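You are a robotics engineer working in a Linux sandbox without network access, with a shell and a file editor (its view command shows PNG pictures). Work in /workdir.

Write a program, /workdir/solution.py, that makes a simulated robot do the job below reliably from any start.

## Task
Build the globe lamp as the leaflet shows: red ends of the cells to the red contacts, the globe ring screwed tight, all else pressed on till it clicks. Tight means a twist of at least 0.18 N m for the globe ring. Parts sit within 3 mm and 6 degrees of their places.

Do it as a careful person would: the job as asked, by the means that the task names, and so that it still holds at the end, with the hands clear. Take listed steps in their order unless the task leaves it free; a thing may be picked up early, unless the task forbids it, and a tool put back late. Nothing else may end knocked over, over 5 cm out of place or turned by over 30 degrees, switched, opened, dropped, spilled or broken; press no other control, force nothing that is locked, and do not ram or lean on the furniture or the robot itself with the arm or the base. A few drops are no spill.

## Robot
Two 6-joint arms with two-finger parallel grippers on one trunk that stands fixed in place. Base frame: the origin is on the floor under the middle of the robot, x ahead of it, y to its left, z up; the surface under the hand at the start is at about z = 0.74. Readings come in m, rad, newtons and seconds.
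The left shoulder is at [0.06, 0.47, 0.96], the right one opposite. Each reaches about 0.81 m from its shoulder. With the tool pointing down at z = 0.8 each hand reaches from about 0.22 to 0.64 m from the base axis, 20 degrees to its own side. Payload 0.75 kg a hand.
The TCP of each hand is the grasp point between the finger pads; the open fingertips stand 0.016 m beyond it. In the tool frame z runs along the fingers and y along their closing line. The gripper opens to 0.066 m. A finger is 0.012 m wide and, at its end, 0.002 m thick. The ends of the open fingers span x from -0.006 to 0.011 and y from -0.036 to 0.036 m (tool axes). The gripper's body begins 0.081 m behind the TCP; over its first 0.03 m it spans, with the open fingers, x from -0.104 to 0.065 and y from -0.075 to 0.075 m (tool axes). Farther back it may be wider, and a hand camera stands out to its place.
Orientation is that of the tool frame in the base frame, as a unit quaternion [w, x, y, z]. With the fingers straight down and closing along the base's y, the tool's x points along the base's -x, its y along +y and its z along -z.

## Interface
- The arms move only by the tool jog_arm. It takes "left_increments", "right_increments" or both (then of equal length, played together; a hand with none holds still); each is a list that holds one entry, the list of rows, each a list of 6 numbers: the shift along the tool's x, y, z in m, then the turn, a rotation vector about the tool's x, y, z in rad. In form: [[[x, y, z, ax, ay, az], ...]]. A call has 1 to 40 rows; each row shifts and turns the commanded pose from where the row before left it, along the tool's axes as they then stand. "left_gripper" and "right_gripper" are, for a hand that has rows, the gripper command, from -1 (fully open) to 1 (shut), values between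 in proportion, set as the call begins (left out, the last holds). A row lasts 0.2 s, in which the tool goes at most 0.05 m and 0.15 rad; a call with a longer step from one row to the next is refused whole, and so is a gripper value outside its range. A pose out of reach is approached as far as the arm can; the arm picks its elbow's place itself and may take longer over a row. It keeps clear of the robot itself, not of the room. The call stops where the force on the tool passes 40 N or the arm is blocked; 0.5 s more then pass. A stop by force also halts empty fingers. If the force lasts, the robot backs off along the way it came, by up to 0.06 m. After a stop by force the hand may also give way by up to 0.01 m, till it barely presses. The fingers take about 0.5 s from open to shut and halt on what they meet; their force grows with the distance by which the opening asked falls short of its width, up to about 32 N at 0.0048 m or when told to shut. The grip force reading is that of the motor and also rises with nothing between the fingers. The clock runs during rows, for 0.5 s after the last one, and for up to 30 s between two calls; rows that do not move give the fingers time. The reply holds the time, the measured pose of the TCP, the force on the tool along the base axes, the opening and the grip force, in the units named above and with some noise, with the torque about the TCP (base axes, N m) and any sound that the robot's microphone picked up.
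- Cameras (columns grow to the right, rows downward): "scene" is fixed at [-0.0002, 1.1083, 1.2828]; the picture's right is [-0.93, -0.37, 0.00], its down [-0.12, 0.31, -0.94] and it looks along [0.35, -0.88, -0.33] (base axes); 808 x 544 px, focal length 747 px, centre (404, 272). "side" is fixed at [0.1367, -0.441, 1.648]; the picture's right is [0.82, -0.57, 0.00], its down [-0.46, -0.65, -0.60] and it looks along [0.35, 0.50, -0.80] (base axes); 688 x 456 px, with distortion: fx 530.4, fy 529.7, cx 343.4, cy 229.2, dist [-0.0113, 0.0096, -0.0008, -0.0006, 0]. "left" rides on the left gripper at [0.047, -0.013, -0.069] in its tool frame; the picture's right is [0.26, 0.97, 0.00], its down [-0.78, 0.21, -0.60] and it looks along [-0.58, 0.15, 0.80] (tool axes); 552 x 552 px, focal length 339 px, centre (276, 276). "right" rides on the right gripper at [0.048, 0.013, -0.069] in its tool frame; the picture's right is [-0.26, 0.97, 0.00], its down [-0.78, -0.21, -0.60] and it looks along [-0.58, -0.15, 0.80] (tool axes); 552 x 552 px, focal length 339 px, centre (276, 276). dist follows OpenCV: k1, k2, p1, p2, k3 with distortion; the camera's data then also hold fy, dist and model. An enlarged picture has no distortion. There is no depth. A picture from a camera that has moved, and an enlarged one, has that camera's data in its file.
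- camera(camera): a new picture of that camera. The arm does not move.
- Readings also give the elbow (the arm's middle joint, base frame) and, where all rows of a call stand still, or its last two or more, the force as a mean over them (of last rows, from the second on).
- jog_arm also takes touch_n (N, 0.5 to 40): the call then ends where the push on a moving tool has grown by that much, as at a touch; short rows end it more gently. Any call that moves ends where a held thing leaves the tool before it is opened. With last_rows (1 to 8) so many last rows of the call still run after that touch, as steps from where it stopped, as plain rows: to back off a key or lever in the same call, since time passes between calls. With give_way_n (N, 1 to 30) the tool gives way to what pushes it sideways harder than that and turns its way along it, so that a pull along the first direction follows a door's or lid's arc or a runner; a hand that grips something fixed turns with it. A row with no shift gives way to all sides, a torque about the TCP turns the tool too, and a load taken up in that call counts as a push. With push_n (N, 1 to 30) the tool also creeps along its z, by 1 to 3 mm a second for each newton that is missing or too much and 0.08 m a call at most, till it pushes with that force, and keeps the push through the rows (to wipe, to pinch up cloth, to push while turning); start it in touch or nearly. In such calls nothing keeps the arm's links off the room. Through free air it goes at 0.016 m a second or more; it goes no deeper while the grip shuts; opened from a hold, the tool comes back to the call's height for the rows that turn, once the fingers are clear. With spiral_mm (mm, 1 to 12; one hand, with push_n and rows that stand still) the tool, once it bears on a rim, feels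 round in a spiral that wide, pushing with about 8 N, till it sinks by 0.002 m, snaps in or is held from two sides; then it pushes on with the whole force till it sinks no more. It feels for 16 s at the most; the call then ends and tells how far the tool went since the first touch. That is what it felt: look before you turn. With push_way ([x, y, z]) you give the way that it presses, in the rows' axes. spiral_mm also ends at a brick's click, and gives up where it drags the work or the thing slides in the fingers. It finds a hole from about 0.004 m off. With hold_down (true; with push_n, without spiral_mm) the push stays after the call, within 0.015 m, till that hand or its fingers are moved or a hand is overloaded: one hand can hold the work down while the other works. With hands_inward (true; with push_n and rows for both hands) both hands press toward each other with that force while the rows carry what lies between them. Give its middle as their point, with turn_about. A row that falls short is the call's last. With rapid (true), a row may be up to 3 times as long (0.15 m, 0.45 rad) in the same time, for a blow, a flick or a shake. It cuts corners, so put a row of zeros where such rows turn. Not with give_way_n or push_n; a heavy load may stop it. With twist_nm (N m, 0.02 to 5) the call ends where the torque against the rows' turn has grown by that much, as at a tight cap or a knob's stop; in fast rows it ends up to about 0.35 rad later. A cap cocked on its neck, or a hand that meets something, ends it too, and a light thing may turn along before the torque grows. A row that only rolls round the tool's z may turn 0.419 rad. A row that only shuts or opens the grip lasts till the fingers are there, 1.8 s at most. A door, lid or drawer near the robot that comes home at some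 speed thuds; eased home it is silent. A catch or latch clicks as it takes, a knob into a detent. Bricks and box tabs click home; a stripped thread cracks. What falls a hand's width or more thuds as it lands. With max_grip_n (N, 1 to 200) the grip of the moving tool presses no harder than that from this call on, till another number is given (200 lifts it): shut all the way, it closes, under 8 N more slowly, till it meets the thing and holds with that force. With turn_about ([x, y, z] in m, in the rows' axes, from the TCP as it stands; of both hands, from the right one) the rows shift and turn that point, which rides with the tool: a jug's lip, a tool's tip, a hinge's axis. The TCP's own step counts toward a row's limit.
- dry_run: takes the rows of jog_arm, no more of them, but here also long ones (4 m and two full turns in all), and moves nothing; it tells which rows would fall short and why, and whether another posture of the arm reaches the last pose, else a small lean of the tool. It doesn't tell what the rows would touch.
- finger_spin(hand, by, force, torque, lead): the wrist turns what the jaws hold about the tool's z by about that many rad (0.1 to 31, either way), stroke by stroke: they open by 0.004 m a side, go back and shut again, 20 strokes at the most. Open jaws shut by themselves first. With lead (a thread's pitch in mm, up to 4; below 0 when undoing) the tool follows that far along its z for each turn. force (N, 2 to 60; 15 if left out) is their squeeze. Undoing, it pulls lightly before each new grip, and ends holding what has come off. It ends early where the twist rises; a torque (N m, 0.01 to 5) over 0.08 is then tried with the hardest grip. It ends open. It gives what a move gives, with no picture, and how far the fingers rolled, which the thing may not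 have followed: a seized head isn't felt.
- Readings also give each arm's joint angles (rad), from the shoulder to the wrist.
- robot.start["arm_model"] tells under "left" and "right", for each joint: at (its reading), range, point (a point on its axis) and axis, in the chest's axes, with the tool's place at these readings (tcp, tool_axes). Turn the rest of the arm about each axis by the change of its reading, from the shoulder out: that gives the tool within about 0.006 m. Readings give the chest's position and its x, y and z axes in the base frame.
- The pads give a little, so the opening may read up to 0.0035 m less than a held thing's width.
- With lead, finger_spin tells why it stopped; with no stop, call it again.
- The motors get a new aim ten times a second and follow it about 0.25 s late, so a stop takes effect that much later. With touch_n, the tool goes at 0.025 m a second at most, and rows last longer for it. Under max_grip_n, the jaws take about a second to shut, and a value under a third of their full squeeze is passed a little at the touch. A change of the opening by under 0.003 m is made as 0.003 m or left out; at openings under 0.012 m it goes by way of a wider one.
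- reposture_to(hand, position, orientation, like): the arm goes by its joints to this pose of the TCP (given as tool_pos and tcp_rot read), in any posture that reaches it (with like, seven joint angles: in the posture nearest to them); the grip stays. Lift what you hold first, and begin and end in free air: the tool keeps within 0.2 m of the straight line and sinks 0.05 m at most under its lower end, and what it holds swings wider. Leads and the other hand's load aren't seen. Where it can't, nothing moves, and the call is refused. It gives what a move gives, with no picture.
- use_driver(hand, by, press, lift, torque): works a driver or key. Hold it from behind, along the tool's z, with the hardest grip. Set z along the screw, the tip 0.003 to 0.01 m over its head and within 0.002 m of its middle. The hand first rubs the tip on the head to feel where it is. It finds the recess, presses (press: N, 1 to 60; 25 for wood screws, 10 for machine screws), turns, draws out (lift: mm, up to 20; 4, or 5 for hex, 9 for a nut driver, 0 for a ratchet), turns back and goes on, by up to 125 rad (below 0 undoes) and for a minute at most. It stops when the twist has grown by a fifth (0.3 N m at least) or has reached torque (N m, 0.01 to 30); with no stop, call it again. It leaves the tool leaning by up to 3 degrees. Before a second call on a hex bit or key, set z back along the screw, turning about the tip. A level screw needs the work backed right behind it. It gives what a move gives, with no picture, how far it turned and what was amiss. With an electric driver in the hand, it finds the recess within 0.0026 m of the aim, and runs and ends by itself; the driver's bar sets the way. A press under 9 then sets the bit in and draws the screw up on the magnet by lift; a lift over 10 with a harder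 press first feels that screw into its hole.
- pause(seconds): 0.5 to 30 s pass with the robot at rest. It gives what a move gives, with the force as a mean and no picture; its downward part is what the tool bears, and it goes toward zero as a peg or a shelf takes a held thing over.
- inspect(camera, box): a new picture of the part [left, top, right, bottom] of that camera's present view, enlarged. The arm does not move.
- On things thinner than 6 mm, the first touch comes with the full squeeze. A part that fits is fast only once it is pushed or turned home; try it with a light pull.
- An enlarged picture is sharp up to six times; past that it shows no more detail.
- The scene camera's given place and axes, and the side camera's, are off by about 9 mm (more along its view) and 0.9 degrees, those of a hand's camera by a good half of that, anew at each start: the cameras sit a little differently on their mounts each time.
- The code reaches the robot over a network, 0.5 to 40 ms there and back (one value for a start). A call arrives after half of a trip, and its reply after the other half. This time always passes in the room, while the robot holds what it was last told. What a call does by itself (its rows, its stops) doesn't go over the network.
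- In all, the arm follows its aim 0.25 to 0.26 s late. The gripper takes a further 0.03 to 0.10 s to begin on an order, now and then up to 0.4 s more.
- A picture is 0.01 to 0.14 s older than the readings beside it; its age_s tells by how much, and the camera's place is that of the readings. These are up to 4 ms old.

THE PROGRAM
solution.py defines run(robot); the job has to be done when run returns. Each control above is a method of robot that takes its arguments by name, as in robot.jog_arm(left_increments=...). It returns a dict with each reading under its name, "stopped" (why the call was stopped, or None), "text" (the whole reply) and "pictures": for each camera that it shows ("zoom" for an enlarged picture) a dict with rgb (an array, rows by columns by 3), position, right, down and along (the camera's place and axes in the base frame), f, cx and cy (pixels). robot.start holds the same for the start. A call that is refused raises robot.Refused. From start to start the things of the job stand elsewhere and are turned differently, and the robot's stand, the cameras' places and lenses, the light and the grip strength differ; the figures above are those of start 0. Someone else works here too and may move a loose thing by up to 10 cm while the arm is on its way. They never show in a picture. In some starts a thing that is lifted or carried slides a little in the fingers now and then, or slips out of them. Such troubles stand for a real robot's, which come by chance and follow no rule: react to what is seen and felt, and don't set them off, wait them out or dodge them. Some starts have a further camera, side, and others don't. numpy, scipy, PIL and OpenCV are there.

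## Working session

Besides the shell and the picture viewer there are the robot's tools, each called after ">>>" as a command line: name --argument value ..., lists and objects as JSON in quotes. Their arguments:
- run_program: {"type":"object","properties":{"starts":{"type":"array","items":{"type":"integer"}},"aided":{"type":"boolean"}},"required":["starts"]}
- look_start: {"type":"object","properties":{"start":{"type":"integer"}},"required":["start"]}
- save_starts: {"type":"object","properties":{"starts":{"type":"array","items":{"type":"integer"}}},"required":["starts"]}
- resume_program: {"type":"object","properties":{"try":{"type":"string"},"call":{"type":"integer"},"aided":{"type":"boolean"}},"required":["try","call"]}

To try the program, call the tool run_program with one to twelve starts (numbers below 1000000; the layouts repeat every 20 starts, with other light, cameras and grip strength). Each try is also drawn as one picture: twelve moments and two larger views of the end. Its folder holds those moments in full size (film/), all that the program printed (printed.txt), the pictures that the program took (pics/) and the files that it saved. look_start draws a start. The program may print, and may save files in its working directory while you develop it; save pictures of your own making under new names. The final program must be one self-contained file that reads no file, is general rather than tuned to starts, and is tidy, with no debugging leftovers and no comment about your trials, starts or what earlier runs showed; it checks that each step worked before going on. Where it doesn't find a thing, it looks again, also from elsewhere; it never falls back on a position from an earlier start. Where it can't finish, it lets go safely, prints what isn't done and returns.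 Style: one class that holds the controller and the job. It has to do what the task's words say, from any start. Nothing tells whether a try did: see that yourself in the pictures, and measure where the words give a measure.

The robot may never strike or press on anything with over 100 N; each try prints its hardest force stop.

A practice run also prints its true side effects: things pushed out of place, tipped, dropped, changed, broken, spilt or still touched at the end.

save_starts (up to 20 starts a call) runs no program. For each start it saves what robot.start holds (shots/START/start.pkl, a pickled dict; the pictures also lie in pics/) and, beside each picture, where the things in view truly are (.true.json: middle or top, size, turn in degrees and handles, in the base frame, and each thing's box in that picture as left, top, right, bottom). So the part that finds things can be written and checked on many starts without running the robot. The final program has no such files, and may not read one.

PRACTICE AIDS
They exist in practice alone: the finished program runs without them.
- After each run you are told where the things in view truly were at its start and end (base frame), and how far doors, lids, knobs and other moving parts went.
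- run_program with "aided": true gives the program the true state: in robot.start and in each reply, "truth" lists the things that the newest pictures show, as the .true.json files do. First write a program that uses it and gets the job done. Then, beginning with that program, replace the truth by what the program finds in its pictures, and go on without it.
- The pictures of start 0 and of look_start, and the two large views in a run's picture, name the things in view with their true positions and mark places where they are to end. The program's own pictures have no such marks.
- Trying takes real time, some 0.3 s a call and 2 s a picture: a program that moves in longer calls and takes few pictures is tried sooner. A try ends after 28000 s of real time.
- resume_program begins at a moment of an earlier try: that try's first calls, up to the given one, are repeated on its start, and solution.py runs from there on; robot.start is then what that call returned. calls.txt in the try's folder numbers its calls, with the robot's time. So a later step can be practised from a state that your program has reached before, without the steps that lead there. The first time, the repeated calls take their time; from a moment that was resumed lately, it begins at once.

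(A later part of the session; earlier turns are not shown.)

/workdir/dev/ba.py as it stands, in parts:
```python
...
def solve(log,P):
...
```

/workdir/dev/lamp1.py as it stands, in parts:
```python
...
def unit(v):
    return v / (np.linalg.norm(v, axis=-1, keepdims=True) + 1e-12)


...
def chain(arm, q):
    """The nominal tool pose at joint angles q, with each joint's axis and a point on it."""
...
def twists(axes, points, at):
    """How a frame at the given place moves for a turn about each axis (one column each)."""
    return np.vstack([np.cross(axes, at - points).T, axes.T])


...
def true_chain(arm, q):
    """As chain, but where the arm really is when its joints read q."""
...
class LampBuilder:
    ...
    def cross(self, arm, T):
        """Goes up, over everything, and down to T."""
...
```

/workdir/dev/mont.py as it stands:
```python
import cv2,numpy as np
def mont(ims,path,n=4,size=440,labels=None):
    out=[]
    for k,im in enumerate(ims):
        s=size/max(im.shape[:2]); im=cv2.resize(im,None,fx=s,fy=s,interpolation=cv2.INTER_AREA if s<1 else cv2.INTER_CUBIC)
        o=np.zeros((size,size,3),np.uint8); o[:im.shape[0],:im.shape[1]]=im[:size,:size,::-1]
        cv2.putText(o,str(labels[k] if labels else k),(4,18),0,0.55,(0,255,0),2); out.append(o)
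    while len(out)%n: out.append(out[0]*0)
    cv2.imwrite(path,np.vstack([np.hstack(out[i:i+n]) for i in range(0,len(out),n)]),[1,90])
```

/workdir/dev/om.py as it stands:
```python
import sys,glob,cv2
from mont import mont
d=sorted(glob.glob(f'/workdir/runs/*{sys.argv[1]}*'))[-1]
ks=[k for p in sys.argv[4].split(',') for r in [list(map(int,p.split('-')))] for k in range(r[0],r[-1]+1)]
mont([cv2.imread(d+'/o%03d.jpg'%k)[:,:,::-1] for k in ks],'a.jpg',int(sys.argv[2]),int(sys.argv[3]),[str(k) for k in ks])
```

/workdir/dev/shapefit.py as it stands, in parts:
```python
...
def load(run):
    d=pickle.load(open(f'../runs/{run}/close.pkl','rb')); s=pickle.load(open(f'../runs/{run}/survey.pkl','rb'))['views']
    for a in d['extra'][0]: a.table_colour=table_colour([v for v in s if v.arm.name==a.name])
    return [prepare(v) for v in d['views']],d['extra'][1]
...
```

View /workdir/runs/026_start33/film.png

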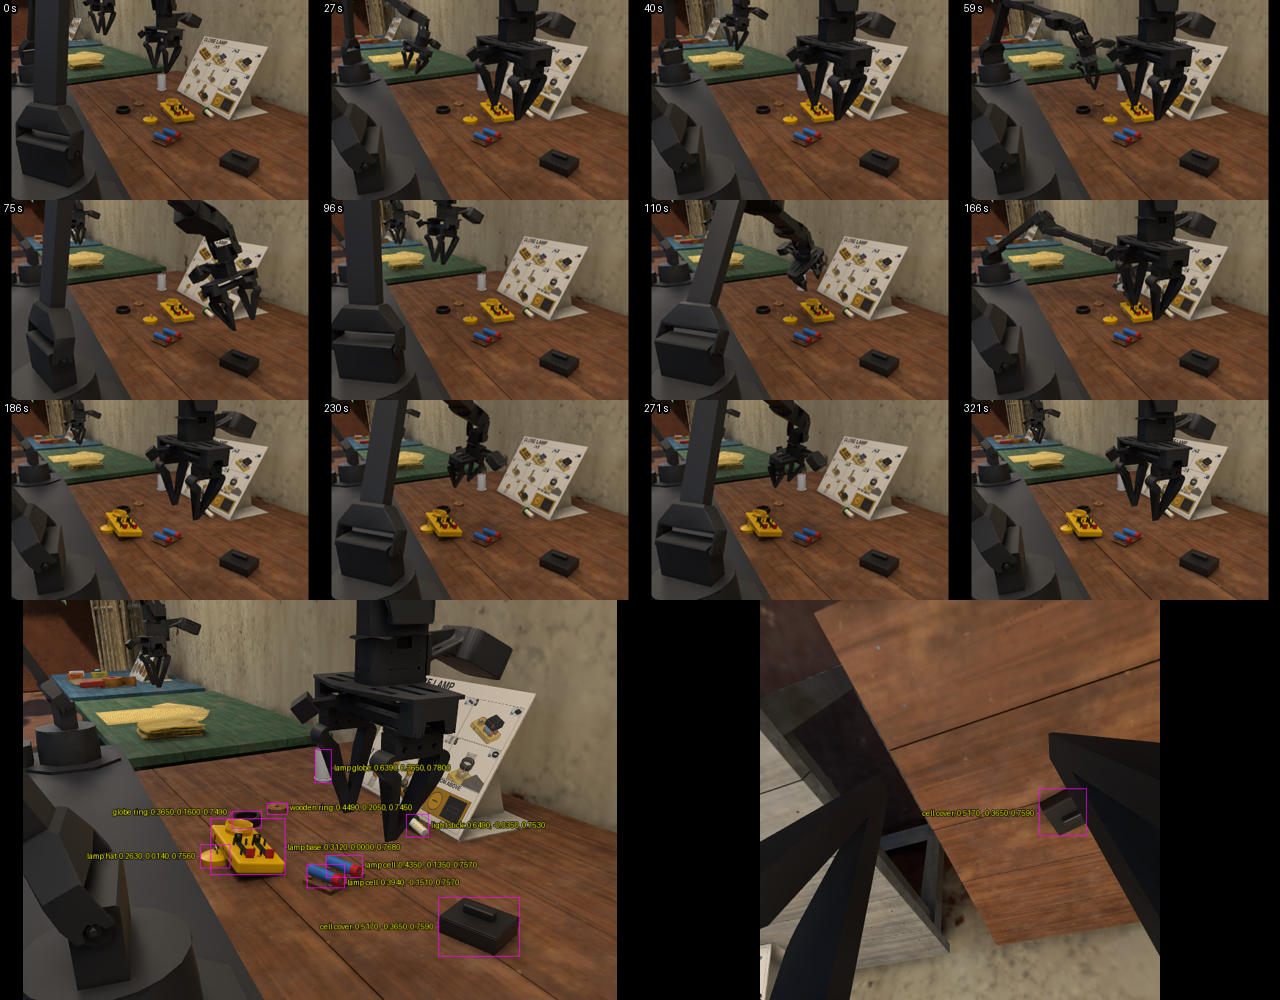

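```bash
cd /workdir/dev; python3 om.py 026_start33 4 400 26-29; sed -n '64,72p' ../runs/026_start33/calls.txt | cut -c1-250; python3 - <<'EOF'
import pickle,numpy as np
from lamp1 import *
np.set_printoptions(precision=1,suppress=True,linewidth=200)
D=pickle.load(open('../runs/026_start33/data.pkl','rb')); arms={a.name:a for a in pickle.load(open('../runs/026_start33/arms.pkl','rb'))}
for n,name,aim,q,F,Tq,lags in D:
    if 63<n<76:
        a=arms[name]; print(n,true_chain(a,aim)[0][:3,3]*1000,true_chain(a,q)[0][:3,3]*1000,(aim-q)*1000,F)
EOF
```

```text
64 164.9 s jog_arm
65 166.3 s jog_arm
66 168.1 s jog_arm
67 168.1 s camera
68 173.4 s jog_arm
69 173.4 s camera
70 176.1 s jog_arm
71 177.2 s jog_arm
72 178.1 s jog_arm
64 [558.1  89.4 800.4] [552.9  89.8 784.5] [ -4.4 -25.9   1.2  -1.8  -2.1  -3. ] [ 19.  -15.4  -3.1]
65 [558.1  89.4 800.4] [553.2  90.3 784.7] [ -1.8 -25.2   0.7  -8.8  -2.1   5.7] [ 0.4 -1.1  0.5]
66 [558.9  88.9 834.5] [551.4  93.1 802.1] [ -0.6 -46.5 -10.3  -7.5   4.5   1.9] [  2.6  -2.4 -10.2]
68 [310.8  50.8 802.7] [314.8  50.  806.6] [ 7.2  4.8  5.8 -2.  -0.4  9.3] [ 1.  -3.3  4. ]
70 [307.5  53.1 774.3] [314.1  48.4 791.2] [  5.   31.7   4.4  12.2  -1.5 -10.9] [ 1.   1.8 13.6]
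71 [315.7  47.3 795.1] [316.6  49.2 791.9] [ 2.5 -6.4 -0.7  3.2  0.4 -2.1] [ 0.2  3.1 -4. ]
72 [315.7  47.3 795.1] [316.9  49.2 792. ] [ 2.5 -6.4 -0.6  5.3  0.5 -4. ] [ 2.1 -2.3 -1.5]
73 [307.5  51.8 827.4] [309.2  52.5 815.7] [  3.3 -27.6   3.5   5.6  13.7  -1.6] [  6.1 -12.3  -6.9]
74 [307.5  51.8 827.4] [308.5  54.6 815.8] [  2.8 -26.6   3.1   6.1   2.   -4.8] [  7.4 -12.7  -6. ]
```

View /workdir/dev/a.jpg

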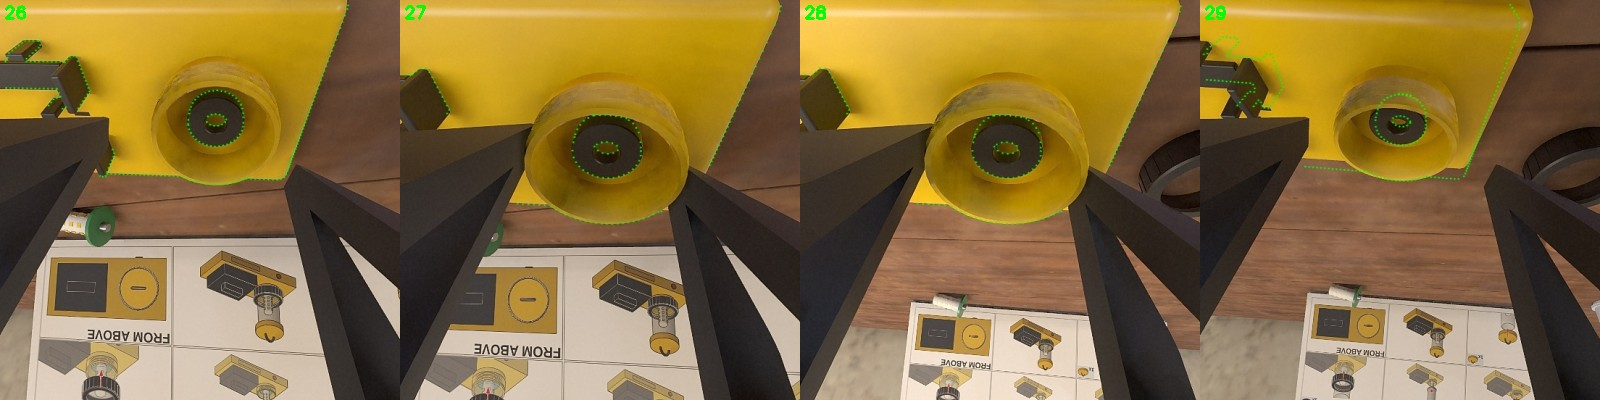

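```bash
cd /workdir; cat > dev/brief.sh <<'EOF'
for d in "$@"; do echo "#### $d"; grep -E "PICK|SET_DOWN|INSERT|OFFER|SAY|PRESS|spot .* [0-9] |\*\* .*stopped|ring height" /workdir/runs/*$d/log.txt | sed -E 's/ +/ /g; s/\.[0-9]?( |\])/\1/g' | awk '/ring height/{r=r" "$5;next} {if(r)print "  ring heights",r; r=""; print}' | cut -c1-150; done
EOF
sh dev/brief.sh 026_start30 026_start31 026_start32
```

```text
#### 026_start30
[52 148] PICK base right cost 9 w 48 lean 8>9 [529 -91 0] tilt 1 yaw 61 -> [ 485 -125 0] tilt 0 yaw 90.0
[62 161] SET_DOWN base right lean 7 [ 485 -125 0] tilt 0 yaw 90.0
[70 173] PICK cell right cost 0 w 18 lean 16>16 [ 471 -307 17] tilt 90 yaw -84 -> [468 -87 35] tilt 90 yaw 90.0
[80 186] INSERT cell right lean 16 [468 -87 35] tilt 90 yaw 90.0
[101 216] OFFER 1 clicked
[106 221] PICK cell right cost 1 w 18 lean 16>16 [ 427 -311 17] tilt 89 yaw -84 -> [504 -87 35] tilt 90 yaw 89.8
[116 232] INSERT cell right lean 15 [504 -87 35] tilt 90 yaw 89.8
[133 258] OFFER 2 clicked
[138 264] PICK cover right cost 0 w 13 lean 16>16 [ 267 -408 -0] tilt 0 yaw 172 -> [486 -88 23] tilt 0 yaw 89.9
[148 278] INSERT cover right lean 15 [486 -88 23] tilt 0 yaw 89.9
[171 314] OFFER 0 clicked
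[176 320] PICK stick right cost 4 w 17 lean 0>0 [379 -86 17 ] tilt 101 yaw -177 -> [ 310 -275 16] tilt 100 yaw -60.0
[186 345] SET_DOWN stick right lean 1 [ 310 -275 16] tilt 100 yaw -60.0
[195 375] PICK stick right cost 2 w 17 lean 40>61 [ 310 -275 16] tilt 101 yaw -60 -> [ 487 -175 29] tilt 0 yaw 105.0
[208 395] INSERT stick right lean 61 [ 487 -175 29] tilt 0 yaw 105.0
[226 424] OFFER 6 
[235 433] OFFER 6 
[252 450] OFFER -5 clicked
[257 460] PICK globe right cost 0 w 42 lean 8>8 [ 374 -188 0] tilt 0 yaw -89 -> [ 483 -164 37] tilt 0 yaw -91.3
[267 474] INSERT globe right lean 8 [ 483 -164 37] tilt 0 yaw -91.3
[280 494] OFFER 1 
[286 503] PICK ring left cost 4 w 58 lean 40>40 [685 185 0] tilt 0 yaw 115 -> [335 -50 0] tilt 0 yaw 30.0
[298 522] SAY Trouble: the ring is out of the hands' reach
[298 522] SET_DOWN ring left lean 39 [684 185 0] tilt 0 yaw 114.9
[314 553] spot ring 3 [685 183 0] tilt 0 yaw 118.8
[314 553] PICK ring left cost 4 w 58 lean 40>40 [685 183 0] tilt 0 yaw 118 -> [ 310 -100 0] tilt 0 yaw 60.0
[328 573] SAY Trouble: the ring is out of the hands' reach
[328 573] SET_DOWN ring left lean 40 [685 183 0] tilt 0 yaw 124.1
[344 604] spot ring 3 [684 179 -0] tilt 0 yaw 120.8
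[344 604] PICK ring left cost 4 w 58 lean 40>40 [684 179 -0] tilt 0 yaw 120 -> [ 310 -100 0] tilt 0 yaw 60.0
[358 622] SET_DOWN ring left lean 41 [ 310 -100 0] tilt 0 yaw 60.0
[366 638] PICK ring right cost 0 w 58 lean 8>8 [311 -97 0] tilt 0 yaw 62 -> [ 483 -167 35] tilt 0 yaw 13.6
[378 657] INSERT ring right lean 7 [ 483 -167 35] tilt 0 yaw 13.6
[398 686] OFFER -0 
  ring heights  36 36 34 34 33 32 31 31
[478 840] ** jog_arm {'stopped in row 27 (right hand)': 'the torque grew by the amount asked; the commanded pose is now the measured one'}
  ring heights  30
[495 864] PICK hat left cost 2 w 54 lean 24>24 [553 79 0 ] tilt 0 yaw -113 -> [310 -25 0] tilt 0 yaw 180.0
[507 884] SET_DOWN hat left lean 24 [310 -25 0] tilt 0 yaw 180.0
[515 898] PICK hat right cost 0 w 54 lean 8>8 [310 -24 -0] tilt 0 yaw -179 -> [ 481 -169 108] tilt 0 yaw 91.3
[527 918] INSERT hat right lean 10 [ 481 -169 108] tilt 0 yaw 91.3
[539 937] OFFER -0 clicked
[546 948] SAY The lamp is built.
#### 026_start31
[52 146] PICK base left cost 7 w 48 lean 8>9 [492 179 0] tilt 0 yaw 98 -> [485 175 0] tilt 0 yaw 0.0
[63 165] SET_DOWN base left lean 7 [485 175 0] tilt 0 yaw 0.0
[71 181] PICK cell left cost 1 w 18 lean 25>24 [470 -12 17] tilt 89 yaw -78 -> [522 196 35] tilt 89 yaw 0.3
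[85 196] INSERT cell left lean 24 [522 196 35] tilt 89 yaw 0.3
[107 221] OFFER 1 clicked
[112 227] PICK cell left cost 1 w 18 lean 25>24 [513 -3 17] tilt 89 yaw -78 -> [523 164 36] tilt 90 yaw 0.1
[125 243] INSERT cell left lean 24 [523 164 36] tilt 90 yaw 0.1
[141 264] OFFER 0 clicked
[146 269] PICK cover left cost 0 w 13 lean 8>8 [337 48 -0 ] tilt 0 yaw 0 -> [522 180 24] tilt 0 yaw 0.2
[158 282] INSERT cover left lean 8 [522 180 24] tilt 0 yaw 0.2
[184 315] OFFER 7 
[210 340] OFFER 6 
[229 359] OFFER 1 clicked
[234 364] PICK stick left cost 4 w 17 lean 0>0 [498 461 16] tilt 100 yaw -46 -> [285 350 16] tilt 100 yaw 30.0
[248 391] SET_DOWN stick left lean 0 [285 350 16] tilt 100 yaw 30.0
[256 416] PICK stick left cost 2 w 17 lean 40>60 [286 352 16] tilt 100 yaw 30 -> [434 180 29] tilt 0 yaw 45.9
[266 427] INSERT stick left lean 56 [434 180 29] tilt 0 yaw 45.9
[280 449] OFFER -0 clicked
[285 456] PICK globe left cost 0 w 42 lean 8>8 [578 366 0] tilt 0 yaw -8 -> [436 181 37] tilt 0 yaw -44.1
[298 474] INSERT globe left lean 7 [436 181 37] tilt 0 yaw -44.1
[315 498] OFFER 0 
[321 507] PICK ring left cost 0 w 58 lean 8>8 [301 167 -0] tilt 1 yaw -139 -> [436 180 35] tilt 0 yaw -14.0
[335 525] INSERT ring left lean 8 [436 180 35] tilt 0 yaw -29.0
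[358 561] OFFER 0 
  ring heights  35 36 34 34 32 33 31 31
[449 723] ** jog_arm {'stopped in row 28 (left hand)': 'the torque grew by the amount asked; the commanded pose is now the measured one'}
  ring heights  30
[465 746] PICK hat left cost 0 w 54 lean 0>1 [331 500 0] tilt 0 yaw -47 -> [433 180 108] tilt 0 yaw -175.0
[476 763] INSERT hat left lean 1 [433 180 108] tilt 0 yaw -175.0
[489 785] OFFER 1 clicked
[496 795] SAY The lamp is built.
#### 026_start32
[52 145] PICK base right cost 6 w 48 lean 8>8 [456 -65 0] tilt 0 yaw 130 -> [310 -75 0] tilt 0 yaw -90.0
[62 158] SET_DOWN base right lean 9 [310 -75 0] tilt 0 yaw -90.0
[70 174] PICK cell right cost 0 w 18 lean 0>0 [ 421 -245 17 ] tilt 90 yaw -60 -> [ 329 -111 36 ] tilt 90 yaw -89.5
[82 188] INSERT cell right lean 0 [ 329 -111 36 ] tilt 90 yaw -89.5
[103 212] OFFER 0 clicked
[108 217] PICK cell right cost 0 w 18 lean 7>0 [ 383 -267 17] tilt 90 yaw -60 -> [ 295 -112 36] tilt 90 yaw -90.2
[119 230] INSERT cell right lean 1 [ 295 -112 36] tilt 90 yaw -90.2
[135 250] OFFER 1 clicked
[140 256] PICK cover right cost 0 w 13 lean 0>1 [ 475 -434 -0] tilt 0 yaw 113 -> [ 312 -112 23] tilt 0 yaw -90.3
[150 272] INSERT cover right lean 2 [ 312 -112 23] tilt 0 yaw -90.3
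[180 312] OFFER -0 clicked
[185 318] PICK stick left cost 3 w 17 lean 41>60 [513 288 16] tilt 100 yaw 51 -> [313 -24 29] tilt 0 yaw -120.6
[197 337] INSERT stick left lean 60 [313 -24 29] tilt 0 yaw -120.6
[218 367] OFFER -1 clicked
[223 374] PICK globe left cost 1 w 42 lean 32>32 [582 71 0] tilt 0 yaw -13 -> [311 -24 36] tilt 0 yaw -60.5
[235 391] INSERT globe left lean 32 [311 -24 36] tilt 0 yaw -60.5
[251 414] OFFER 0 
[257 424] PICK ring left cost 0 w 58 lean 8>8 [435 206 0] tilt 0 yaw -12 -> [312 -24 35] tilt 0 yaw -30.7
[260 428] SAY Trouble: the ring is not where it was
[268 455] spot ring 3 [498 270 0] tilt 0 yaw -177.8
[268 455] PICK ring left cost 0 w 58 lean 8>8 [498 270 0] tilt 0 yaw -177 -> [312 -24 35] tilt 0 yaw 149.3
[279 468] INSERT ring left lean 8 [312 -24 35] tilt 0 yaw 149.3
[306 506] OFFER -0 
  ring heights  36 36 34 34 33 33 31 31
[384 665] ** jog_arm {'stopped in row 25 (right hand)': 'the torque grew by the amount asked; the commanded pose is now the measured one'}
  ring heights  30
[401 688] PICK hat left cost 1 w 54 lean 24>24 [612 164 0 ] tilt 0 yaw 98 -> [310 -22 108] tilt 0 yaw 92.8
[412 706] INSERT hat left lean 25 [310 -22 108] tilt 0 yaw 92.8
[430 730] OFFER 0 clicked
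[437 742] SAY The lamp is built.
```

```bash
cd /workdir; cat > dev/seg.sh <<'EOF'
awk -v a=$2 -v b=$3 '{n=substr($1,2)+0} n>=a && n<=b' /workdir/runs/*$1/log.txt | grep -v -E "s8 q|crept" | sed -E 's/ +/ /g; s/\[ /[/g; s/ \]/]/g; s/(left|right) tool \[[^]]*\] //; s/twist [-0-9.]+ q7 [-0-9.]+ //; s/^\[([0-9]+) [0-9]+\]/\1/' | cut -c1-140
EOF
sh dev/seg.sh 026_start30 208 257; sh dev/seg.sh 026_start31 158 230
```

```text
208 match stick pic [57] s2 q 0.74 col 0.77 [0. -1. 0.7] [-0.1 -0.1 0.4]
208 INSERT stick right lean 61 [487. -175.8 29.7] tilt 0.1 yaw 105.0
211 match stick pic [58] s2 q 0.61 col 0.58 [0. -0. 0.1] [0.4 0. -0.]
211 match base pic [58] s6 q 0.78 col 0.64 [0.4 1.2 0.6] [-0. -0. -0.2]
214 match stick pic [59] s2 q 0.40 col 0.46 [1.5 -6.9 1.2] [0.9 -1. -0.]
214 match base pic [59] s2 q 0.75 col 0.82 [0.1 -0.6 -0.] [0. 0. 0.]
222 settle 8 [-0.5 0.8 0.2] [-0.3 -0.1 0.]
222 bear 34 F [-5.7 -1.9 4.1] open 15.6 [-0.5 0.8 7.2] [-0.3 -0.1 0.]
223 . F [-5.5 -3.3 8.7] open 15.6 [0. 0.5 6.8] [-0.3 -0.1 -0.1]
224 . F [-2.8 -0.9 16.1] open 15.6 [0.1 0.6 6.6] [-0.6 -0.4 0.1]
225 . F [-4.4 2.6 21.8] open 15.6 [-0.2 0.4 6.8] [-1.3 -1.4 1.]
226 OFFER 6.8 
228 match stick pic [60] s2 q 0.50 col 0.63 [0.8 -3.5 0.6] [-1.9 -0.9 0.]
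228 match base pic [60] s2 q 0.76 col 0.85 [-0.3 1.8 0.1] [0. 0. -0.3]
230 settle 2 [-0.3 0.5 0.1] [-0.1 -0.3 0.]
230 bear 34 F [-8.9 -4.4 6.] open 15.6 [-0.3 2.5 7.1] [-0.1 -0.3 0.]
231 . F [-13.7 -8. 9.9] open 15.6 [0.1 2.8 6.8] [0.2 -0.1 -0.3]
232 . F [-8. -5.2 9.8] open 15.6 [0.1 2.8 6.8] [0.2 -0.1 -0.3]
233 . F [-3.8 -0.9 17.3] open 15.6 [0.4 2.6 6.8] [-0.6 -0.9 0.5]
234 . F [-8.4 -1.4 20.5] open 15.6 [0.4 2.8 6.9] [-1.1 -1.6 1.1]
235 OFFER 6.9 
237 match stick pic [61] s2 q 0.55 col 0.52 [-1.3 4.5 -1.] [-3.9 0.5 0.1]
237 match base pic [61] s2 q 0.75 col 0.85 [-1.6 4.4 -0.2] [-0.1 0. -0.6]
242 settle 5 [-0.4 0.4 -0.6] [0.4 0.2 -0.2]
242 bear 34 F [-15.4 -2.2 7.] open 15.6 [-2.4 0.4 6.4] [0.4 0.2 -0.2]
243 . F [-6.9 -5.3 8.7] open 15.6 [-2.1 1.5 5.6] [0.1 0. -0.3]
244 . F [-8. -3. 11.3] open 15.6 [-1.8 1.6 5.5] [0.1 0.1 -0.4]
245 . F [-3.1 2.3 5.6] open 15.6 [-1.8 1.4 5.6] [0.1 0. -0.4]
246 . F [-3.3 3.1 14.4] open 15.6 [-1.9 -0.5 5.3] [-0.3 -1.1 0.7]
247 . F [0.7 3.8 12.7] open 15.6 [-2. -1.2 5.3] [-0.6 -0.3 0.4]
248 . F [-2.3 1.2 16.7] open 15.6 [0.9 -11.9 0.2] [-2.6 -1.3 0.9]
249 . F [4.1 -5.9 21.4] open 15.6 [1.6 -8.7 -1.] [-1.2 -0.9 0.2]
250 ** jog_arm {'heard': 'snap'}
250 . F [11.2 -4.8 16.9] open 15.6 [-0.3 -3.1 -3.6] [-0.4 0.5 -0.7]
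251 . F [11.6 -1.3 21.9] open 15.6 [-1. -1.8 -5.8] [-0.9 -0.1 -0.2]
252 OFFER -5.8 clicked
256 match base pic [62] s3 q 0.80 col 0.85 [-1.3 4.8 -0.] [-0. -0.1 -0.2]
256 match stick pic [62] s3 q 0.76 col 0.63 [0.2 -3.7 0.1] [-1.3 -0.3 -1.1]
257 ========== mount ('globe',) checkpoint 257
257 PICK globe right cost 0.1 w 42 lean 8>8 [374.5 -188.9 0.4] tilt 0.1 yaw -89.1 -> [483.2 -164.1 37.4] tilt 0.2 yaw -91.3
158 match cover pic [44] s2 q 0.90 col 0.98 [0.5 -0.1 -0.] [0.3 0.5 -0.2]
158 INSERT cover left lean 8 [522.7 180.8 24.1] tilt 0.1 yaw 0.2
160 match cover pic [45] s2 q 0.86 col 0.98 [-0.3 -0.4 -1.3] [-0.8 3.2 -0.3]
162 match cover pic [46] s2 q 0.81 col 0.99 [-0. -0.2 -0.1] [-0.5 0. -0.1]
164 match cover pic [47] s2 q 0.84 col 0.99 [-0. -0.1 0.2] [-0.3 0.2 -0.1]
164 match base pic [45, 46, 47] s6 q 0.78 col 0.91 [-0.2 -0.1 -0.4] [-0. 0.1 0.2]
167 match cover pic [48] s2 q 0.84 col 0.98 [-0. -0.1 0.] [-0.4 -0.1 0.]
174 settle 7 [0. -0.1 -0.6] [-0.1 -0.3 0.2]
174 bear 34 F [4.8 -2.9 -7.2] open 12.9 [0. -0.1 22.4] [-0.1 -0.3 0.2]
175 . F [-8.7 6.4 2.7] open 12.9 [0.6 0.4 20.] [0.1 -0.4 -0.1]
176 . F [-6.8 4.4 3.3] open 12.9 [0.3 0.1 17.6] [0.1 -0.3 -0.2]
177 . F [0.6 -1. 4.8] open 12.9 [1.6 -1.1 16.9] [-0.1 -0.6 -0.2]
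178 . F [-11.1 9.6 1.8] open 12.9 [-1.4 0.7 14.6] [0.3 0.2 -0.2]
179 . F [7.8 -4.7 6.8] open 12.9 [-1.7 1.3 13.9] [0.2 0.4 0.]
180 . F [-6.5 4.7 10.1] open 12.9 [-1.3 -0.2 13.6] [-0.2 0.2 0.1]
181 . F [-0.8 0.9 9.7] open 12.9 [-0.2 -1.6 12.2] [-0.2 -0.1 0.2]
182 . F [-3.3 4.7 11.8] open 13.0 [-1.4 -1.6 9.4] [-0.1 0.1 0.3]
183 . F [-0.1 -1.4 18.5] open 13.0 [-1.4 -1.8 7.1] [-0.3 0.2 0.2]
184 OFFER 7.1 
186 match cover pic [49] s2 q 0.94 col 0.98 [2. 0.1 1.5] [0.7 -9.9 -0.]
194 settle 8 [0.2 -0.5 1.2] [0.3 0.4 -0.1]
194 bear 34 F [8.5 -5.1 -4.9] open 12.9 [2.2 -0.5 24.2] [0.3 0.4 -0.1]
195 . F [22.6 -15.1 -4.] open 12.9 [3.3 -0.9 21.1] [-0.1 -0.4 0.1]
196 . F [-10.3 5.5 3.1] open 12.9 [1.4 0.4 18.8] [-0. -0. 0.1]
197 . F [-3.7 2.4 3.7] open 12.9 [3.2 -0.1 13.1] [-0.2 -0.2 0.1]
198 . F [-5.7 5.4 3.9] open 12.9 [2.3 0.4 9.1] [0. -0. 0.]
199 . F [-9.8 8. 6.5] open 12.9 [2.6 0.3 8.9] [-0. -0.1 0.]
200 . F [-14.6 10.4 7.6] open 12.9 [3.4 -0.6 7.3] [-0.2 -0.2 0.2]
201 . F [-5.5 5.3 8.6] open 12.9 [3.5 -0.3 6.9] [-0.1 -0.1 0.2]
202 . F [7.3 -3.8 9.9] open 12.9 [3.4 -0.2 6.8] [0. 0. 0.2]
203 . F [11.1 -5. 13.2] open 12.9 [3.5 -0.2 6.6] [0. 0. 0.2]
204 . F [2.9 0.6 12.7] open 12.9 [3.5 -0.1 6.5] [0.1 0. 0.2]
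205 . F [2. 1.4 17.] open 12.9 [3.5 -0. 6.5] [0.1 0. 0.2]
206 . F [-3.6 5.5 13.3] open 12.9 [3.2 0.2 6.6] [0.1 0.1 0.1]
207 . F [-3.5 5.6 15.9] open 12.9 [3.2 0.3 6.6] [0.1 0.1 0.2]
208 . F [-7.5 8.8 16.7] open 12.9 [3.1 0.3 6.3] [0.2 0.2 0.1]
209 . F [14.4 -5.5 19.6] open 12.9 [3. 0.4 6.4] [0.2 0.2 0.1]
210 OFFER 6.4 
212 match cover pic [50] s2 q 0.93 col 0.97 [-0.3 0.1 -3.1] [-0.3 -4.1 0.5]
216 settle 4 [-0.2 -0.3 0.] [-0.1 0.1 -0.4]
216 bear 34 F [-7.2 4.9 4.] open 12.9 [-0.2 1.7 23.] [-0.1 0.1 -0.4]
217 . F [-22.3 13.3 1.5] open 12.9 [1. 1.1 20.1] [-0.1 0.2 -0.4]
218 . F [-7.1 5.7 4.5] open 12.9 [1.1 1.4 20.1] [0.3 -0. -0.2]
219 . F [-7.8 5.2 4.3] open 12.9 [0.5 1.7 20.1] [0.3 0.1 -0.2]
220 . F [-14.1 9. 8.] open 13.0 [-1.9 2.3 17.4] [0.7 0.7 -0.2]
221 . F [21.1 -14.2 -1.4] open 13.0 [-0.5 1.1 11.1] [-0. -0.1 0.1]
222 . F [0.4 -0.2 6.4] open 13.0 [-1.4 1.9 5.2] [0.2 0.2 0.1]
223 . F [3.1 -2.9 9.1] open 13.0 [-0.1 1.2 4.2] [-0. 0.1 -0.]
224 . F [4.1 -4.7 10.7] open 12.9 [0.8 1.2 3.2] [-0.1 -0.2 0.1]
225 . F [-12.2 3.7 10.6] open 12.9 [0.9 1.3 2.8] [-0. -0.1 -0.]
226 . F [-12.7 5.4 10.] open 12.9 [0.4 1.7 2.9] [0.1 -0. 0.2]
227 . F [10.8 -9.3 15.4] open 12.9 [0.4 1.6 2.8] [0.1 0.1 0.2]
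228 ** jog_arm {'heard': 'snap'}
228 . F [-12.9 4.9 15.2] open 13.0 [1.2 1.4 1.7] [0.1 -0.1 0.1]
229 OFFER 1.7 clicked
```

```bash
cd /workdir/dev; cat > jl.py <<'EOF'
import pickle,numpy as np,sys,glob
from lamp1 import *
np.set_printoptions(precision=1,suppress=True,linewidth=200)
d=glob.glob('/workdir/runs/*'+sys.argv[1])[-1]
D=pickle.load(open(d+'/data.pkl','rb'))
for (n0,_,aim0,q0,_,_,l0),(n,name,aim,q,F,Tq,lags) in zip(D,D[1:]):
    if int(sys.argv[2])<=n<=int(sys.argv[3]): print(n,'daim',((aim-aim0)*1000)[:5],'dq',((q-q0)*1000)[:5],'lag',((aim-q)*1000)[:5])
EOF
python3 jl.py 026_start31 168 180 | sed -E 's/ +/ /g'; python3 jl.py 026_start31 187 198| sed -E 's/ +/ /g'; python3 om.py 026_start30 4 450 57-60
```

```text
168 daim [ 0. 6.3 0. 5.7 20.5] dq [0.9 2.1 8.1 3.7 9. ] lag [2.9 7.5 4.1 0.2 4.3]
169 daim [ 0. -43.5 0. -7.2 -22.9] dq [-0. 1. -0.3 -5.7 -3.7] lag [ 2.9 -37. 4.4 -1.3 -15. ]
170 daim [ 0. -3.3 0. 0. -9.7] dq [ 0.1 -5. 0.2 -0. -14.9] lag [ 2.8 -35.2 4.1 -1.3 -9.8]
171 daim [ 0. 43.5 0. 0. 18.4] dq [-0.4 1.8 4. -5. 1.8] lag [3.2 6.4 0.1 3.7 6.9]
172 daim [ 2.5 -44.3 0. 0. 0. ] dq [1.4 0.2 0.8 1.6 6.6] lag [ 4.3 -38.1 -0.6 2.1 0.2]
173 daim [ 0. -2.6 0. 0. -17.9] dq [ 1.4 -0.9 -0.7 -0.4 -8.4] lag [ 2.9 -39.7 0.1 2.5 -9.3]
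174 daim [ 0. 0. 0. -7.4 0. ] dq [ 0.3 0. -0.1 -3.4 -0.1] lag [ 2.6 -39.8 0.2 -1.4 -9.2]
175 daim [ 0. 51. 0. 0. -2.8] dq [-0.2 4.7 0.2 -3.4 -4. ] lag [ 2.8 6.5 0.1 2. -8.1]
176 daim [ 0. 4.6 0. 3.1 -3.3] dq [ 0.5 4.5 -0.1 0.4 -2.9] lag [ 2.3 6.5 0.2 4.7 -8.5]
177 daim [ 0. 4.8 0. 0. -3.1] dq [-0. 1.7 0.1 0.2 -9. ] lag [ 2.3 9.7 0.1 4.5 -2.6]
178 daim [ 0. 0. 0. 0. 16.8] dq [-0.1 3.5 -0. 2.8 11.8] lag [2.4 6.2 0.1 1.7 2.3]
179 daim [-0. 11. 4.1 10.6 3.2] dq [-2. 0. 2. 3.8 -1.1] lag [ 4.4 17.1 2.2 8.5 6.6]
180 daim [ 0. 6.5 0. 0. -21.5] dq [ 0.4 0.5 0.5 3.1 -5.9] lag [ 4. 23.2 1.7 5.3 -9. ]
187 daim [ -48.4 144.7 -202.4 160.2 219.4] dq [ -47.4 97.4 -198.7 153.9 213.1] lag [ 0.1 8.5 -11. 2.5 5.9]
188 daim [ 6.1 20.4 -25.6 -29.6 19.8] dq [ 2.7 21.3 -24. -28.3 19.9] lag [ 3.5 7.6 -12.6 1.2 5.8]
189 daim [ 0. -47.7 0. 5.3 -17.1] dq [ 1.4 1. -16.5 1.9 3. ] lag [ 2.1 -41.1 3.9 4.6 -14.3]
190 daim [ 0. 54.4 0. 0. 27.7] dq [-0.4 10.8 -2.7 2. 18.8] lag [ 2.5 2.5 6.6 2.6 -5.5]
191 daim [ -3.4 -47.1 0. 0. -13.7] dq [ -0.1 -3.1 1.6 1.2 -16.6] lag [ -0.7 -41.5 5.1 1.4 -2.6]
192 daim [-1.2 0. 0. 0. 15.8] dq [-1.7 -0.1 -0.4 -1.3 15.7] lag [ -0.3 -41.4 5.4 2.7 -2.6]
193 daim [ 4.9 0. 0. 0. -12. ] dq [ 0.1 -0.1 -3.1 1.7 1.4] lag [ 4.5 -41.3 8.5 1. -16. ]
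194 daim [ 0. 0. 0. 0. -3.1] dq [ 1.4 -0. -2.2 -1.5 -1.5] lag [ 3.1 -41.2 10.7 2.5 -17.6]
195 daim [ -4.3 -7.3 22.4 0. -23.4] dq [ 0.2 -5.8 22. -2.2 -30.6] lag [ -1.4 -42.7 11.1 4.7 -10.4]
196 daim [ 0. 52.6 0. 0. 12.8] dq [-1.5 -1.7 11. 3.3 -4.1] lag [ 0.1 11.5 0.1 1.4 6.5]
197 daim [ 0. 4.6 0. 0. -23.7] dq [ -1. 10.7 -0.4 0.1 -14.8] lag [ 1.1 5.4 0.5 1.3 -2.3]
198 daim [4.2 7.3 0. 0. 0. ] dq [ 0.5 7.1 0.2 -1.2 -1.7] lag [ 4.8 5.6 0.3 2.4 -0.7]
```

View /workdir/dev/a.jpg

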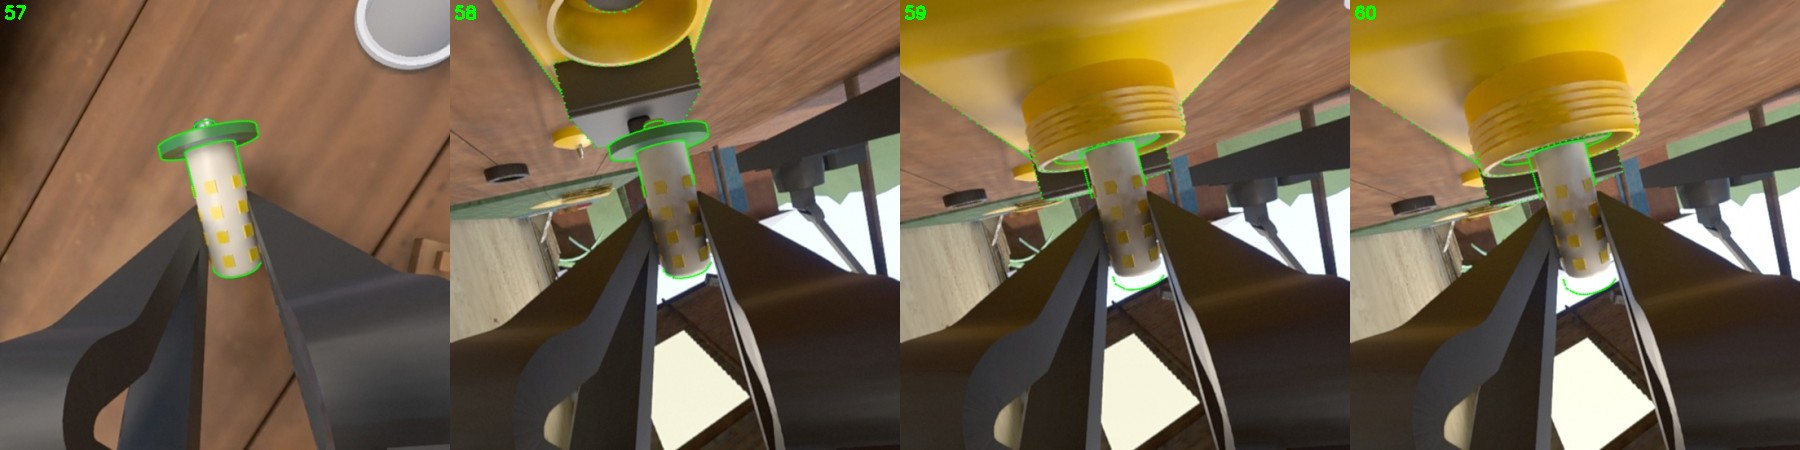

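```bash
cd /workdir/dev; cat > jt.py <<'EOF'
import pickle,numpy as np,sys,glob
from lamp1 import *
np.set_printoptions(precision=1,suppress=True,linewidth=200)
def load(pat):
    d=glob.glob('/workdir/runs/*'+pat)[-1]
    D=pickle.load(open(d+'/data.pkl','rb')); arms={a.name:a for a in pickle.load(open(d+'/arms.pkl','rb'))}
    out=[]
    for n,name,aim,q,F,Tq,lags in D:
        T,ax,pt=chain(arms[name],q); J=twists(ax,pt,T[:3,3])
        out.append(SimpleNamespace(n=n,arm=arms[name],aim=aim,q=q,tau=-J.T@np.r_[F,Tq],J=J,F=F,lags=lags,T=T))
    return out
if __name__=='__main__':
    R=load(sys.argv[1])
    for a,b in zip(R,R[1:]):
        if int(sys.argv[2])<=b.n<=int(sys.argv[3]): print(b.n,'daim',((b.aim-a.aim)*1000)[[1,2,4]],'dq',((b.q-a.q)*1000)[[1,2,4]],'lag',((b.aim-b.q)*1000)[[1,2,4]],'tau',np.round(b.tau[[1,2,4]],2).tolist())
    print(b.q)
EOF
python3 jt.py 026_start31 167 180 | sed -E 's/ +/ /g'; python3 jt.py 026_start31 187 198| sed -E 's/ +/ /g'
```

```text
168 daim [ 6.3 0. 20.5] dq [2.1 8.1 9. ] lag [7.5 4.1 4.3] tau [1.51, 0.88, 0.31]
169 daim [-43.5 0. -22.9] dq [ 1. -0.3 -3.7] lag [-37. 4.4 -15. ] tau [-3.34, -1.14, 0.23]
170 daim [-3.3 0. -9.7] dq [ -5. 0.2 -14.9] lag [-35.2 4.1 -9.8] tau [-0.53, 4.29, 3.34]
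171 daim [43.5 0. 18.4] dq [1.8 4. 1.8] lag [6.4 0.1 6.9] tau [0.76, -0.48, -0.47]
172 daim [-44.3 0. 0. ] dq [0.2 0.8 6.6] lag [-38.1 -0.6 0.2] tau [-1.24, 2.35, 2.13]
173 daim [ -2.6 0. -17.9] dq [-0.9 -0.7 -8.4] lag [-39.7 0.1 -9.3] tau [-2.67, 0.39, 1.12]
174 daim [0. 0. 0.] dq [ 0. -0.1 -0.1] lag [-39.8 0.2 -9.2] tau [-3.41, -0.62, 0.67]
175 daim [51. 0. -2.8] dq [ 4.7 0.2 -4. ] lag [ 6.5 0.1 -8.1] tau [-0.28, -2.96, -2.39]
176 daim [ 4.6 0. -3.3] dq [ 4.5 -0.1 -2.9] lag [ 6.5 0.2 -8.5] tau [0.33, -1.98, -1.89]
177 daim [ 4.8 0. -3.1] dq [ 1.7 0.1 -9. ] lag [ 9.7 0.1 -2.6] tau [2.42, 1.46, 0.01]
178 daim [ 0. 0. 16.8] dq [ 3.5 -0. 11.8] lag [6.2 0.1 2.3] tau [-0.6, -3.75, -2.43]
179 daim [11. 4.1 3.2] dq [ 0. 2. -1.1] lag [17.1 2.2 6.6] tau [4.84, 4.87, 1.84]
180 daim [ 6.5 0. -21.5] dq [ 0.5 0.5 -5.9] lag [23.2 1.7 -9. ] tau [4.3, 0.36, -1.41]
[-0.1 -0.5 2.2 -0. 1.4 -0.2]
187 daim [ 144.7 -202.4 219.4] dq [ 97.4 -198.7 213.1] lag [ 8.5 -11. 5.9] tau [-2.77, -6.54, -4.38]
188 daim [ 20.4 -25.6 19.8] dq [ 21.3 -24. 19.9] lag [ 7.6 -12.6 5.8] tau [-3.02, -6.93, -4.68]
189 daim [-47.7 0. -17.1] dq [ 1. -16.5 3. ] lag [-41.1 3.9 -14.3] tau [-3.62, -1.13, 0.58]
190 daim [54.4 0. 27.7] dq [10.8 -2.7 18.8] lag [ 2.5 6.6 -5.5] tau [-1.31, -3.89, -2.79]
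191 daim [-47.1 0. -13.7] dq [ -3.1 1.6 -16.6] lag [-41.5 5.1 -2.6] tau [0.9, 6.33, 5.18]
192 daim [ 0. 0. 15.8] dq [-0.1 -0.4 15.7] lag [-41.4 5.4 -2.6] tau [-3.88, -2.16, 0.1]
193 daim [ 0. 0. -12.] dq [-0.1 -3.1 1.4] lag [-41.3 8.5 -16. ] tau [-3.45, -2.57, -0.89]
194 daim [ 0. 0. -3.1] dq [-0. -2.2 -1.5] lag [-41.2 10.7 -17.6] tau [-1.76, 1.07, 1.64]
195 daim [ -7.3 22.4 -23.4] dq [ -5.8 22. -30.6] lag [-42.7 11.1 -10.4] tau [1.12, 6.43, 5.15]
196 daim [52.6 0. 12.8] dq [-1.7 11. -4.1] lag [11.5 0.1 6.5] tau [0.71, -1.93, -1.75]
197 daim [ 4.6 0. -23.7] dq [ 10.7 -0.4 -14.8] lag [ 5.4 0.5 -2.3] tau [1.09, -0.57, -1.21]
198 daim [7.3 0. 0. ] dq [ 7.1 0.2 -1.7] lag [ 5.6 0.3 -0.7] tau [0.67, -1.54, -1.9]
[-0.1 -0.5 2.2 -0. 1.4 -0.2]
```

```bash
cd /workdir/dev; cat stiff.py | head -30; cat > jt2.py <<'EOF'
from jt import *
R=load(sys.argv[1])
for a,b in zip(R,R[1:]):
    if int(sys.argv[2])<=b.n<=int(sys.argv[3]):
        A=-inv(b.J.T)[:3]*STIFFNESS; out=unit((b.T[:3,3]-b.arm.shoulder)*(1,1,0)); P=np.array([out,Z])
        print(b.n,'daim',((b.aim-a.aim)*1000)[[1,2,4]],'dq',((b.q-a.q)*1000)[[1,2,4]],'lag',((b.aim-b.q)*1000)[[1,2,4]],'F',P@b.F,'pred',P@A@(b.aim-b.q))
print(P@A[:,[1,2,4]]/1000,'null',np.linalg.solve(b.J,np.r_[0,0,0,np.cross(Z,out)])[[1,2,4]]*10, 'mm/mrad',(P@b.J[:3,[1,2,4]]).round(2).tolist())
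EOF
python3 jt2.py 026_start31 186 198| sed -E 's/ +/ /g'
```

```text
import sys; sys.path.insert(0,'/workdir/dev')
from ba import *
for run in sys.argv[1:]:
  st,log=pickle.load(open(run+'/log.pkl','rb'))
  for h in ('left','right'):
    k=Kin(st,h);T=[];D=[];Q=[]
    for l in log:
        if l['h']!=h: continue
        q=np.array(l['r'][h+'_joint angles'])[IDX];p,R,J,A,P=k.fk(q,True)
        T.append(J.T@np.r_[l['r'][h+'_ft_force'],l['r'][h+'_ft_torque']]);D.append(q-l['qc']);Q.append(q)
    T=np.array(T);D=np.array(D)
    for j in range(6):
        a=np.polyfit(D[:,j],T[:,j],1);print(h,j,a,'res %.3f'%np.std(T[:,j]-np.polyval(a,D[:,j])),np.percentile(D[:,j],[5,25,50,75,95])*1000)
187 daim [ 144.7 -202.4 219.4] dq [ 97.4 -198.7 213.1] lag [ 8.5 -11. 5.9] F [-23.5 -0.2] pred [-33.5 -1.8]
188 daim [ 20.4 -25.6 19.8] dq [ 21.3 -24. 19.9] lag [ 7.6 -12.6 5.8] F [-25. -0.1] pred [-37.4 -2.3]
189 daim [-47.7 0. -17.1] dq [ 1. -16.5 3. ] lag [-41.1 3.9 -14.3] F [ 4. -7.1] pred [46.7 -7.8]
190 daim [54.4 0. 27.7] dq [10.8 -2.7 18.8] lag [ 2.5 6.6 -5.5] F [-15.3 0.8] pred [14.9 3.1]
191 daim [-47.1 0. -13.7] dq [ -3.1 1.6 -16.6] lag [-41.5 5.1 -2.6] F [27.7 -4.3] pred [48.2 -8.9]
192 daim [ 0. 0. 15.8] dq [-0.1 -0.4 15.7] lag [-41.4 5.4 -2.6] F [-1.5 -7.4] pred [49. -8.7]
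193 daim [ 0. 0. -12.] dq [-0.1 -3.1 1.4] lag [-41.3 8.5 -16. ] F [-2.8 -5. ] pred [58.6 -6.5]
194 daim [ 0. 0. -3.1] dq [-0. -2.2 -1.5] lag [-41.2 10.7 -17.6] F [ 9.9 -4.9] pred [64.4 -5.5]
195 daim [ -7.3 22.4 -23.4] dq [ -5.8 22. -30.6] lag [-42.7 11.1 -10.4] F [27.2 -4. ] pred [64. -7.]
196 daim [52.6 0. 12.8] dq [-1.7 11. -4.1] lag [11.5 0.1 6.5] F [-11.6 3.1] pred [-10.2 2.5]
197 daim [ 4.6 0. -23.7] dq [ 10.7 -0.4 -14.8] lag [ 5.4 0.5 -2.3] F [-4.4 3.7] pred [-2.9 1.8]
198 daim [7.3 0. 0. ] dq [ 7.1 0.2 -1.7] lag [ 5.6 0.3 -0.7] F [-7.7 3.9] pred [-3.8 1.7]
[[-0.8 2.4 -0.1]
 [ 0.3 0.2 -0.1]] null [ 6.5 -4.6 7. ] mm/mrad [[0.04, -0.23, -0.18], [-0.2, -0.29, 0.0]]
```

```bash
cd /workdir/dev; cat > jt2.py <<'EOF'
from jt import *
R=load(sys.argv[1])
for a,b in zip(R,R[1:]):
    if int(sys.argv[2])<=b.n<=int(sys.argv[3]):
        A=-inv(b.J.T)[:3]*STIFFNESS; out=unit((b.T[:3,3]-b.arm.shoulder)*(1,1,0)); P=np.array([out,Z]); c=b
b=c;print(b.q,(P@A[:,[1,2,4]]/1000).round(2).tolist(),'null',np.linalg.solve(b.J,np.r_[0,0,0,np.cross(Z,out)])[[1,2,4]]*10, 'mm/mrad',(P@b.J[:3,[1,2,4]]).round(2).tolist())
for run in ('026_start30','026_start31','026_start32'):
  R=load(run)
  for name in('left','right'):
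    S=[b for b in R if b.arm.name==name]
    if len(S)<100: continue
    M=np.vstack([-inv(b.J.T)[:3]*(b.aim-b.q) for b in S]); y=np.concatenate([b.F for b in S])
    k=np.linalg.lstsq(M,y,rcond=None)[0]; print(run,name,k,(y-M@k).reshape(-1,3).std(0),(y-M@STIFFNESS).reshape(-1,3).std(0))
    L=np.array([b.aim-b.q for b in S]); T=np.array([b.tau for b in S])
    for j in (0,1,2,3,4):
        c=np.linalg.lstsq(np.c_[L,np.ones(len(L))],T[:,j],rcond=None)[0]; print('   tau',j,c,'res %.2f of %.2f'%((T[:,j]-np.c_[L,np.ones(len(L))]@c).std(),T[:,j].std()))
EOF
python3 jt2.py 026_start31 186 198| sed -E 's/ +/ /g'
```

```text
[ 0.6 0.9 1. -0. 1.2 0.5] [[-0.82, 2.39, -0.14], [0.28, 0.24, -0.08]] null [ 8.2 -15.9 17.6] mm/mrad [[-0.14, -0.3, -0.2], [-0.55, -0.28, 0.0]]
026_start30 right [ 49. 91.1 108.5 -52.9 -45.1 -22.1] [6. 4.6 4.4] [12.2 11.7 3.8]
 tau 0 [60.5 -4.6 4. 10.3 -4. 1.6 -0.3] res 0.71 of 0.78
 tau 1 [-40.8 105.5 200.3 -28.7 62.4 -11.5 1.4] res 1.63 of 3.74
 tau 2 [-99.1 -0.4 273.4 -22.6 106.3 33. 1.1] res 2.26 of 3.48
 tau 3 [ 8.3 -1.9 -2.1 44.3 0.7 8.1 -0.2] res 0.39 of 0.58
 tau 4 [-67.2 -47.5 132.9 19.2 73.5 33.3 0.2] res 1.23 of 2.07
026_start31 left [ 53.8 92. 100. -89.6 -104.7 -1.2] [6.9 5.1 4.2] [13.9 8.8 4.1]
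 tau 0 [ 67.5 5.3 -10.7 12.2 -7.2 1.7 -0.1] res 0.53 of 0.61
 tau 1 [-79.1 94. 165.5 34.6 98.6 -12.9 1. ] res 1.59 of 3.57
 tau 2 [-73.7 -13.3 238.6 -2.7 163.2 -43.6 0.3] res 2.70 of 3.68
 tau 3 [23.8 4.3 -7.1 15.8 -4.2 2.8 -0.1] res 0.30 of 0.36
 tau 4 [-32.4 -49.2 114.3 -26.3 96.8 -31.9 -0.2] res 1.47 of 2.04
026_start32 left [ 46. 99.7 75.7 -1. -118.1 -29.5] [5.9 5.7 4.5] [18.6 15. 5.8]
 tau 0 [ -0.5 -10.8 7. -8.2 21.5 -2.6 -0.1] res 0.78 of 0.83
 tau 1 [-64.2 90.1 116.3 -47.4 65.9 -68.1 2.6] res 1.70 of 2.69
 tau 2 [-119.4 -29.2 193.8 -77.3 190.5 -86.6 1.3] res 2.44 of 3.21
 tau 3 [ 14.3 -2.6 -15.1 46.3 -16.5 30. -0.8] res 0.40 of 0.55
 tau 4 [-74. -57.5 89.9 -28.3 131. -21.5 -0.4] res 1.28 of 2.17
026_start32 right [16. 72.6 30.7 68.3 -8.7 -5.8] [5.1 6.9 5.5] [ 9.2 15.1 3.5]
 tau 0 [ 37.2 -0.7 -11.7 0.8 -8.4 -3.5 0. ] res 0.38 of 0.41
 tau 1 [ 23.7 95.4 243. 17.9 84.5 17.6 -0.3] res 1.42 of 3.80
 tau 2 [-50.6 -9.6 290.3 -25.2 116.7 -6.4 -1.5] res 2.51 of 3.56
 tau 3 [ 9.7 0.3 -6.3 7.6 -5.4 6.1 -0. ] res 0.15 of 0.17
 tau 4 [-46.4 -45. 123.3 -24.8 75.8 -7.7 -0.9] res 1.32 of 1.89
```

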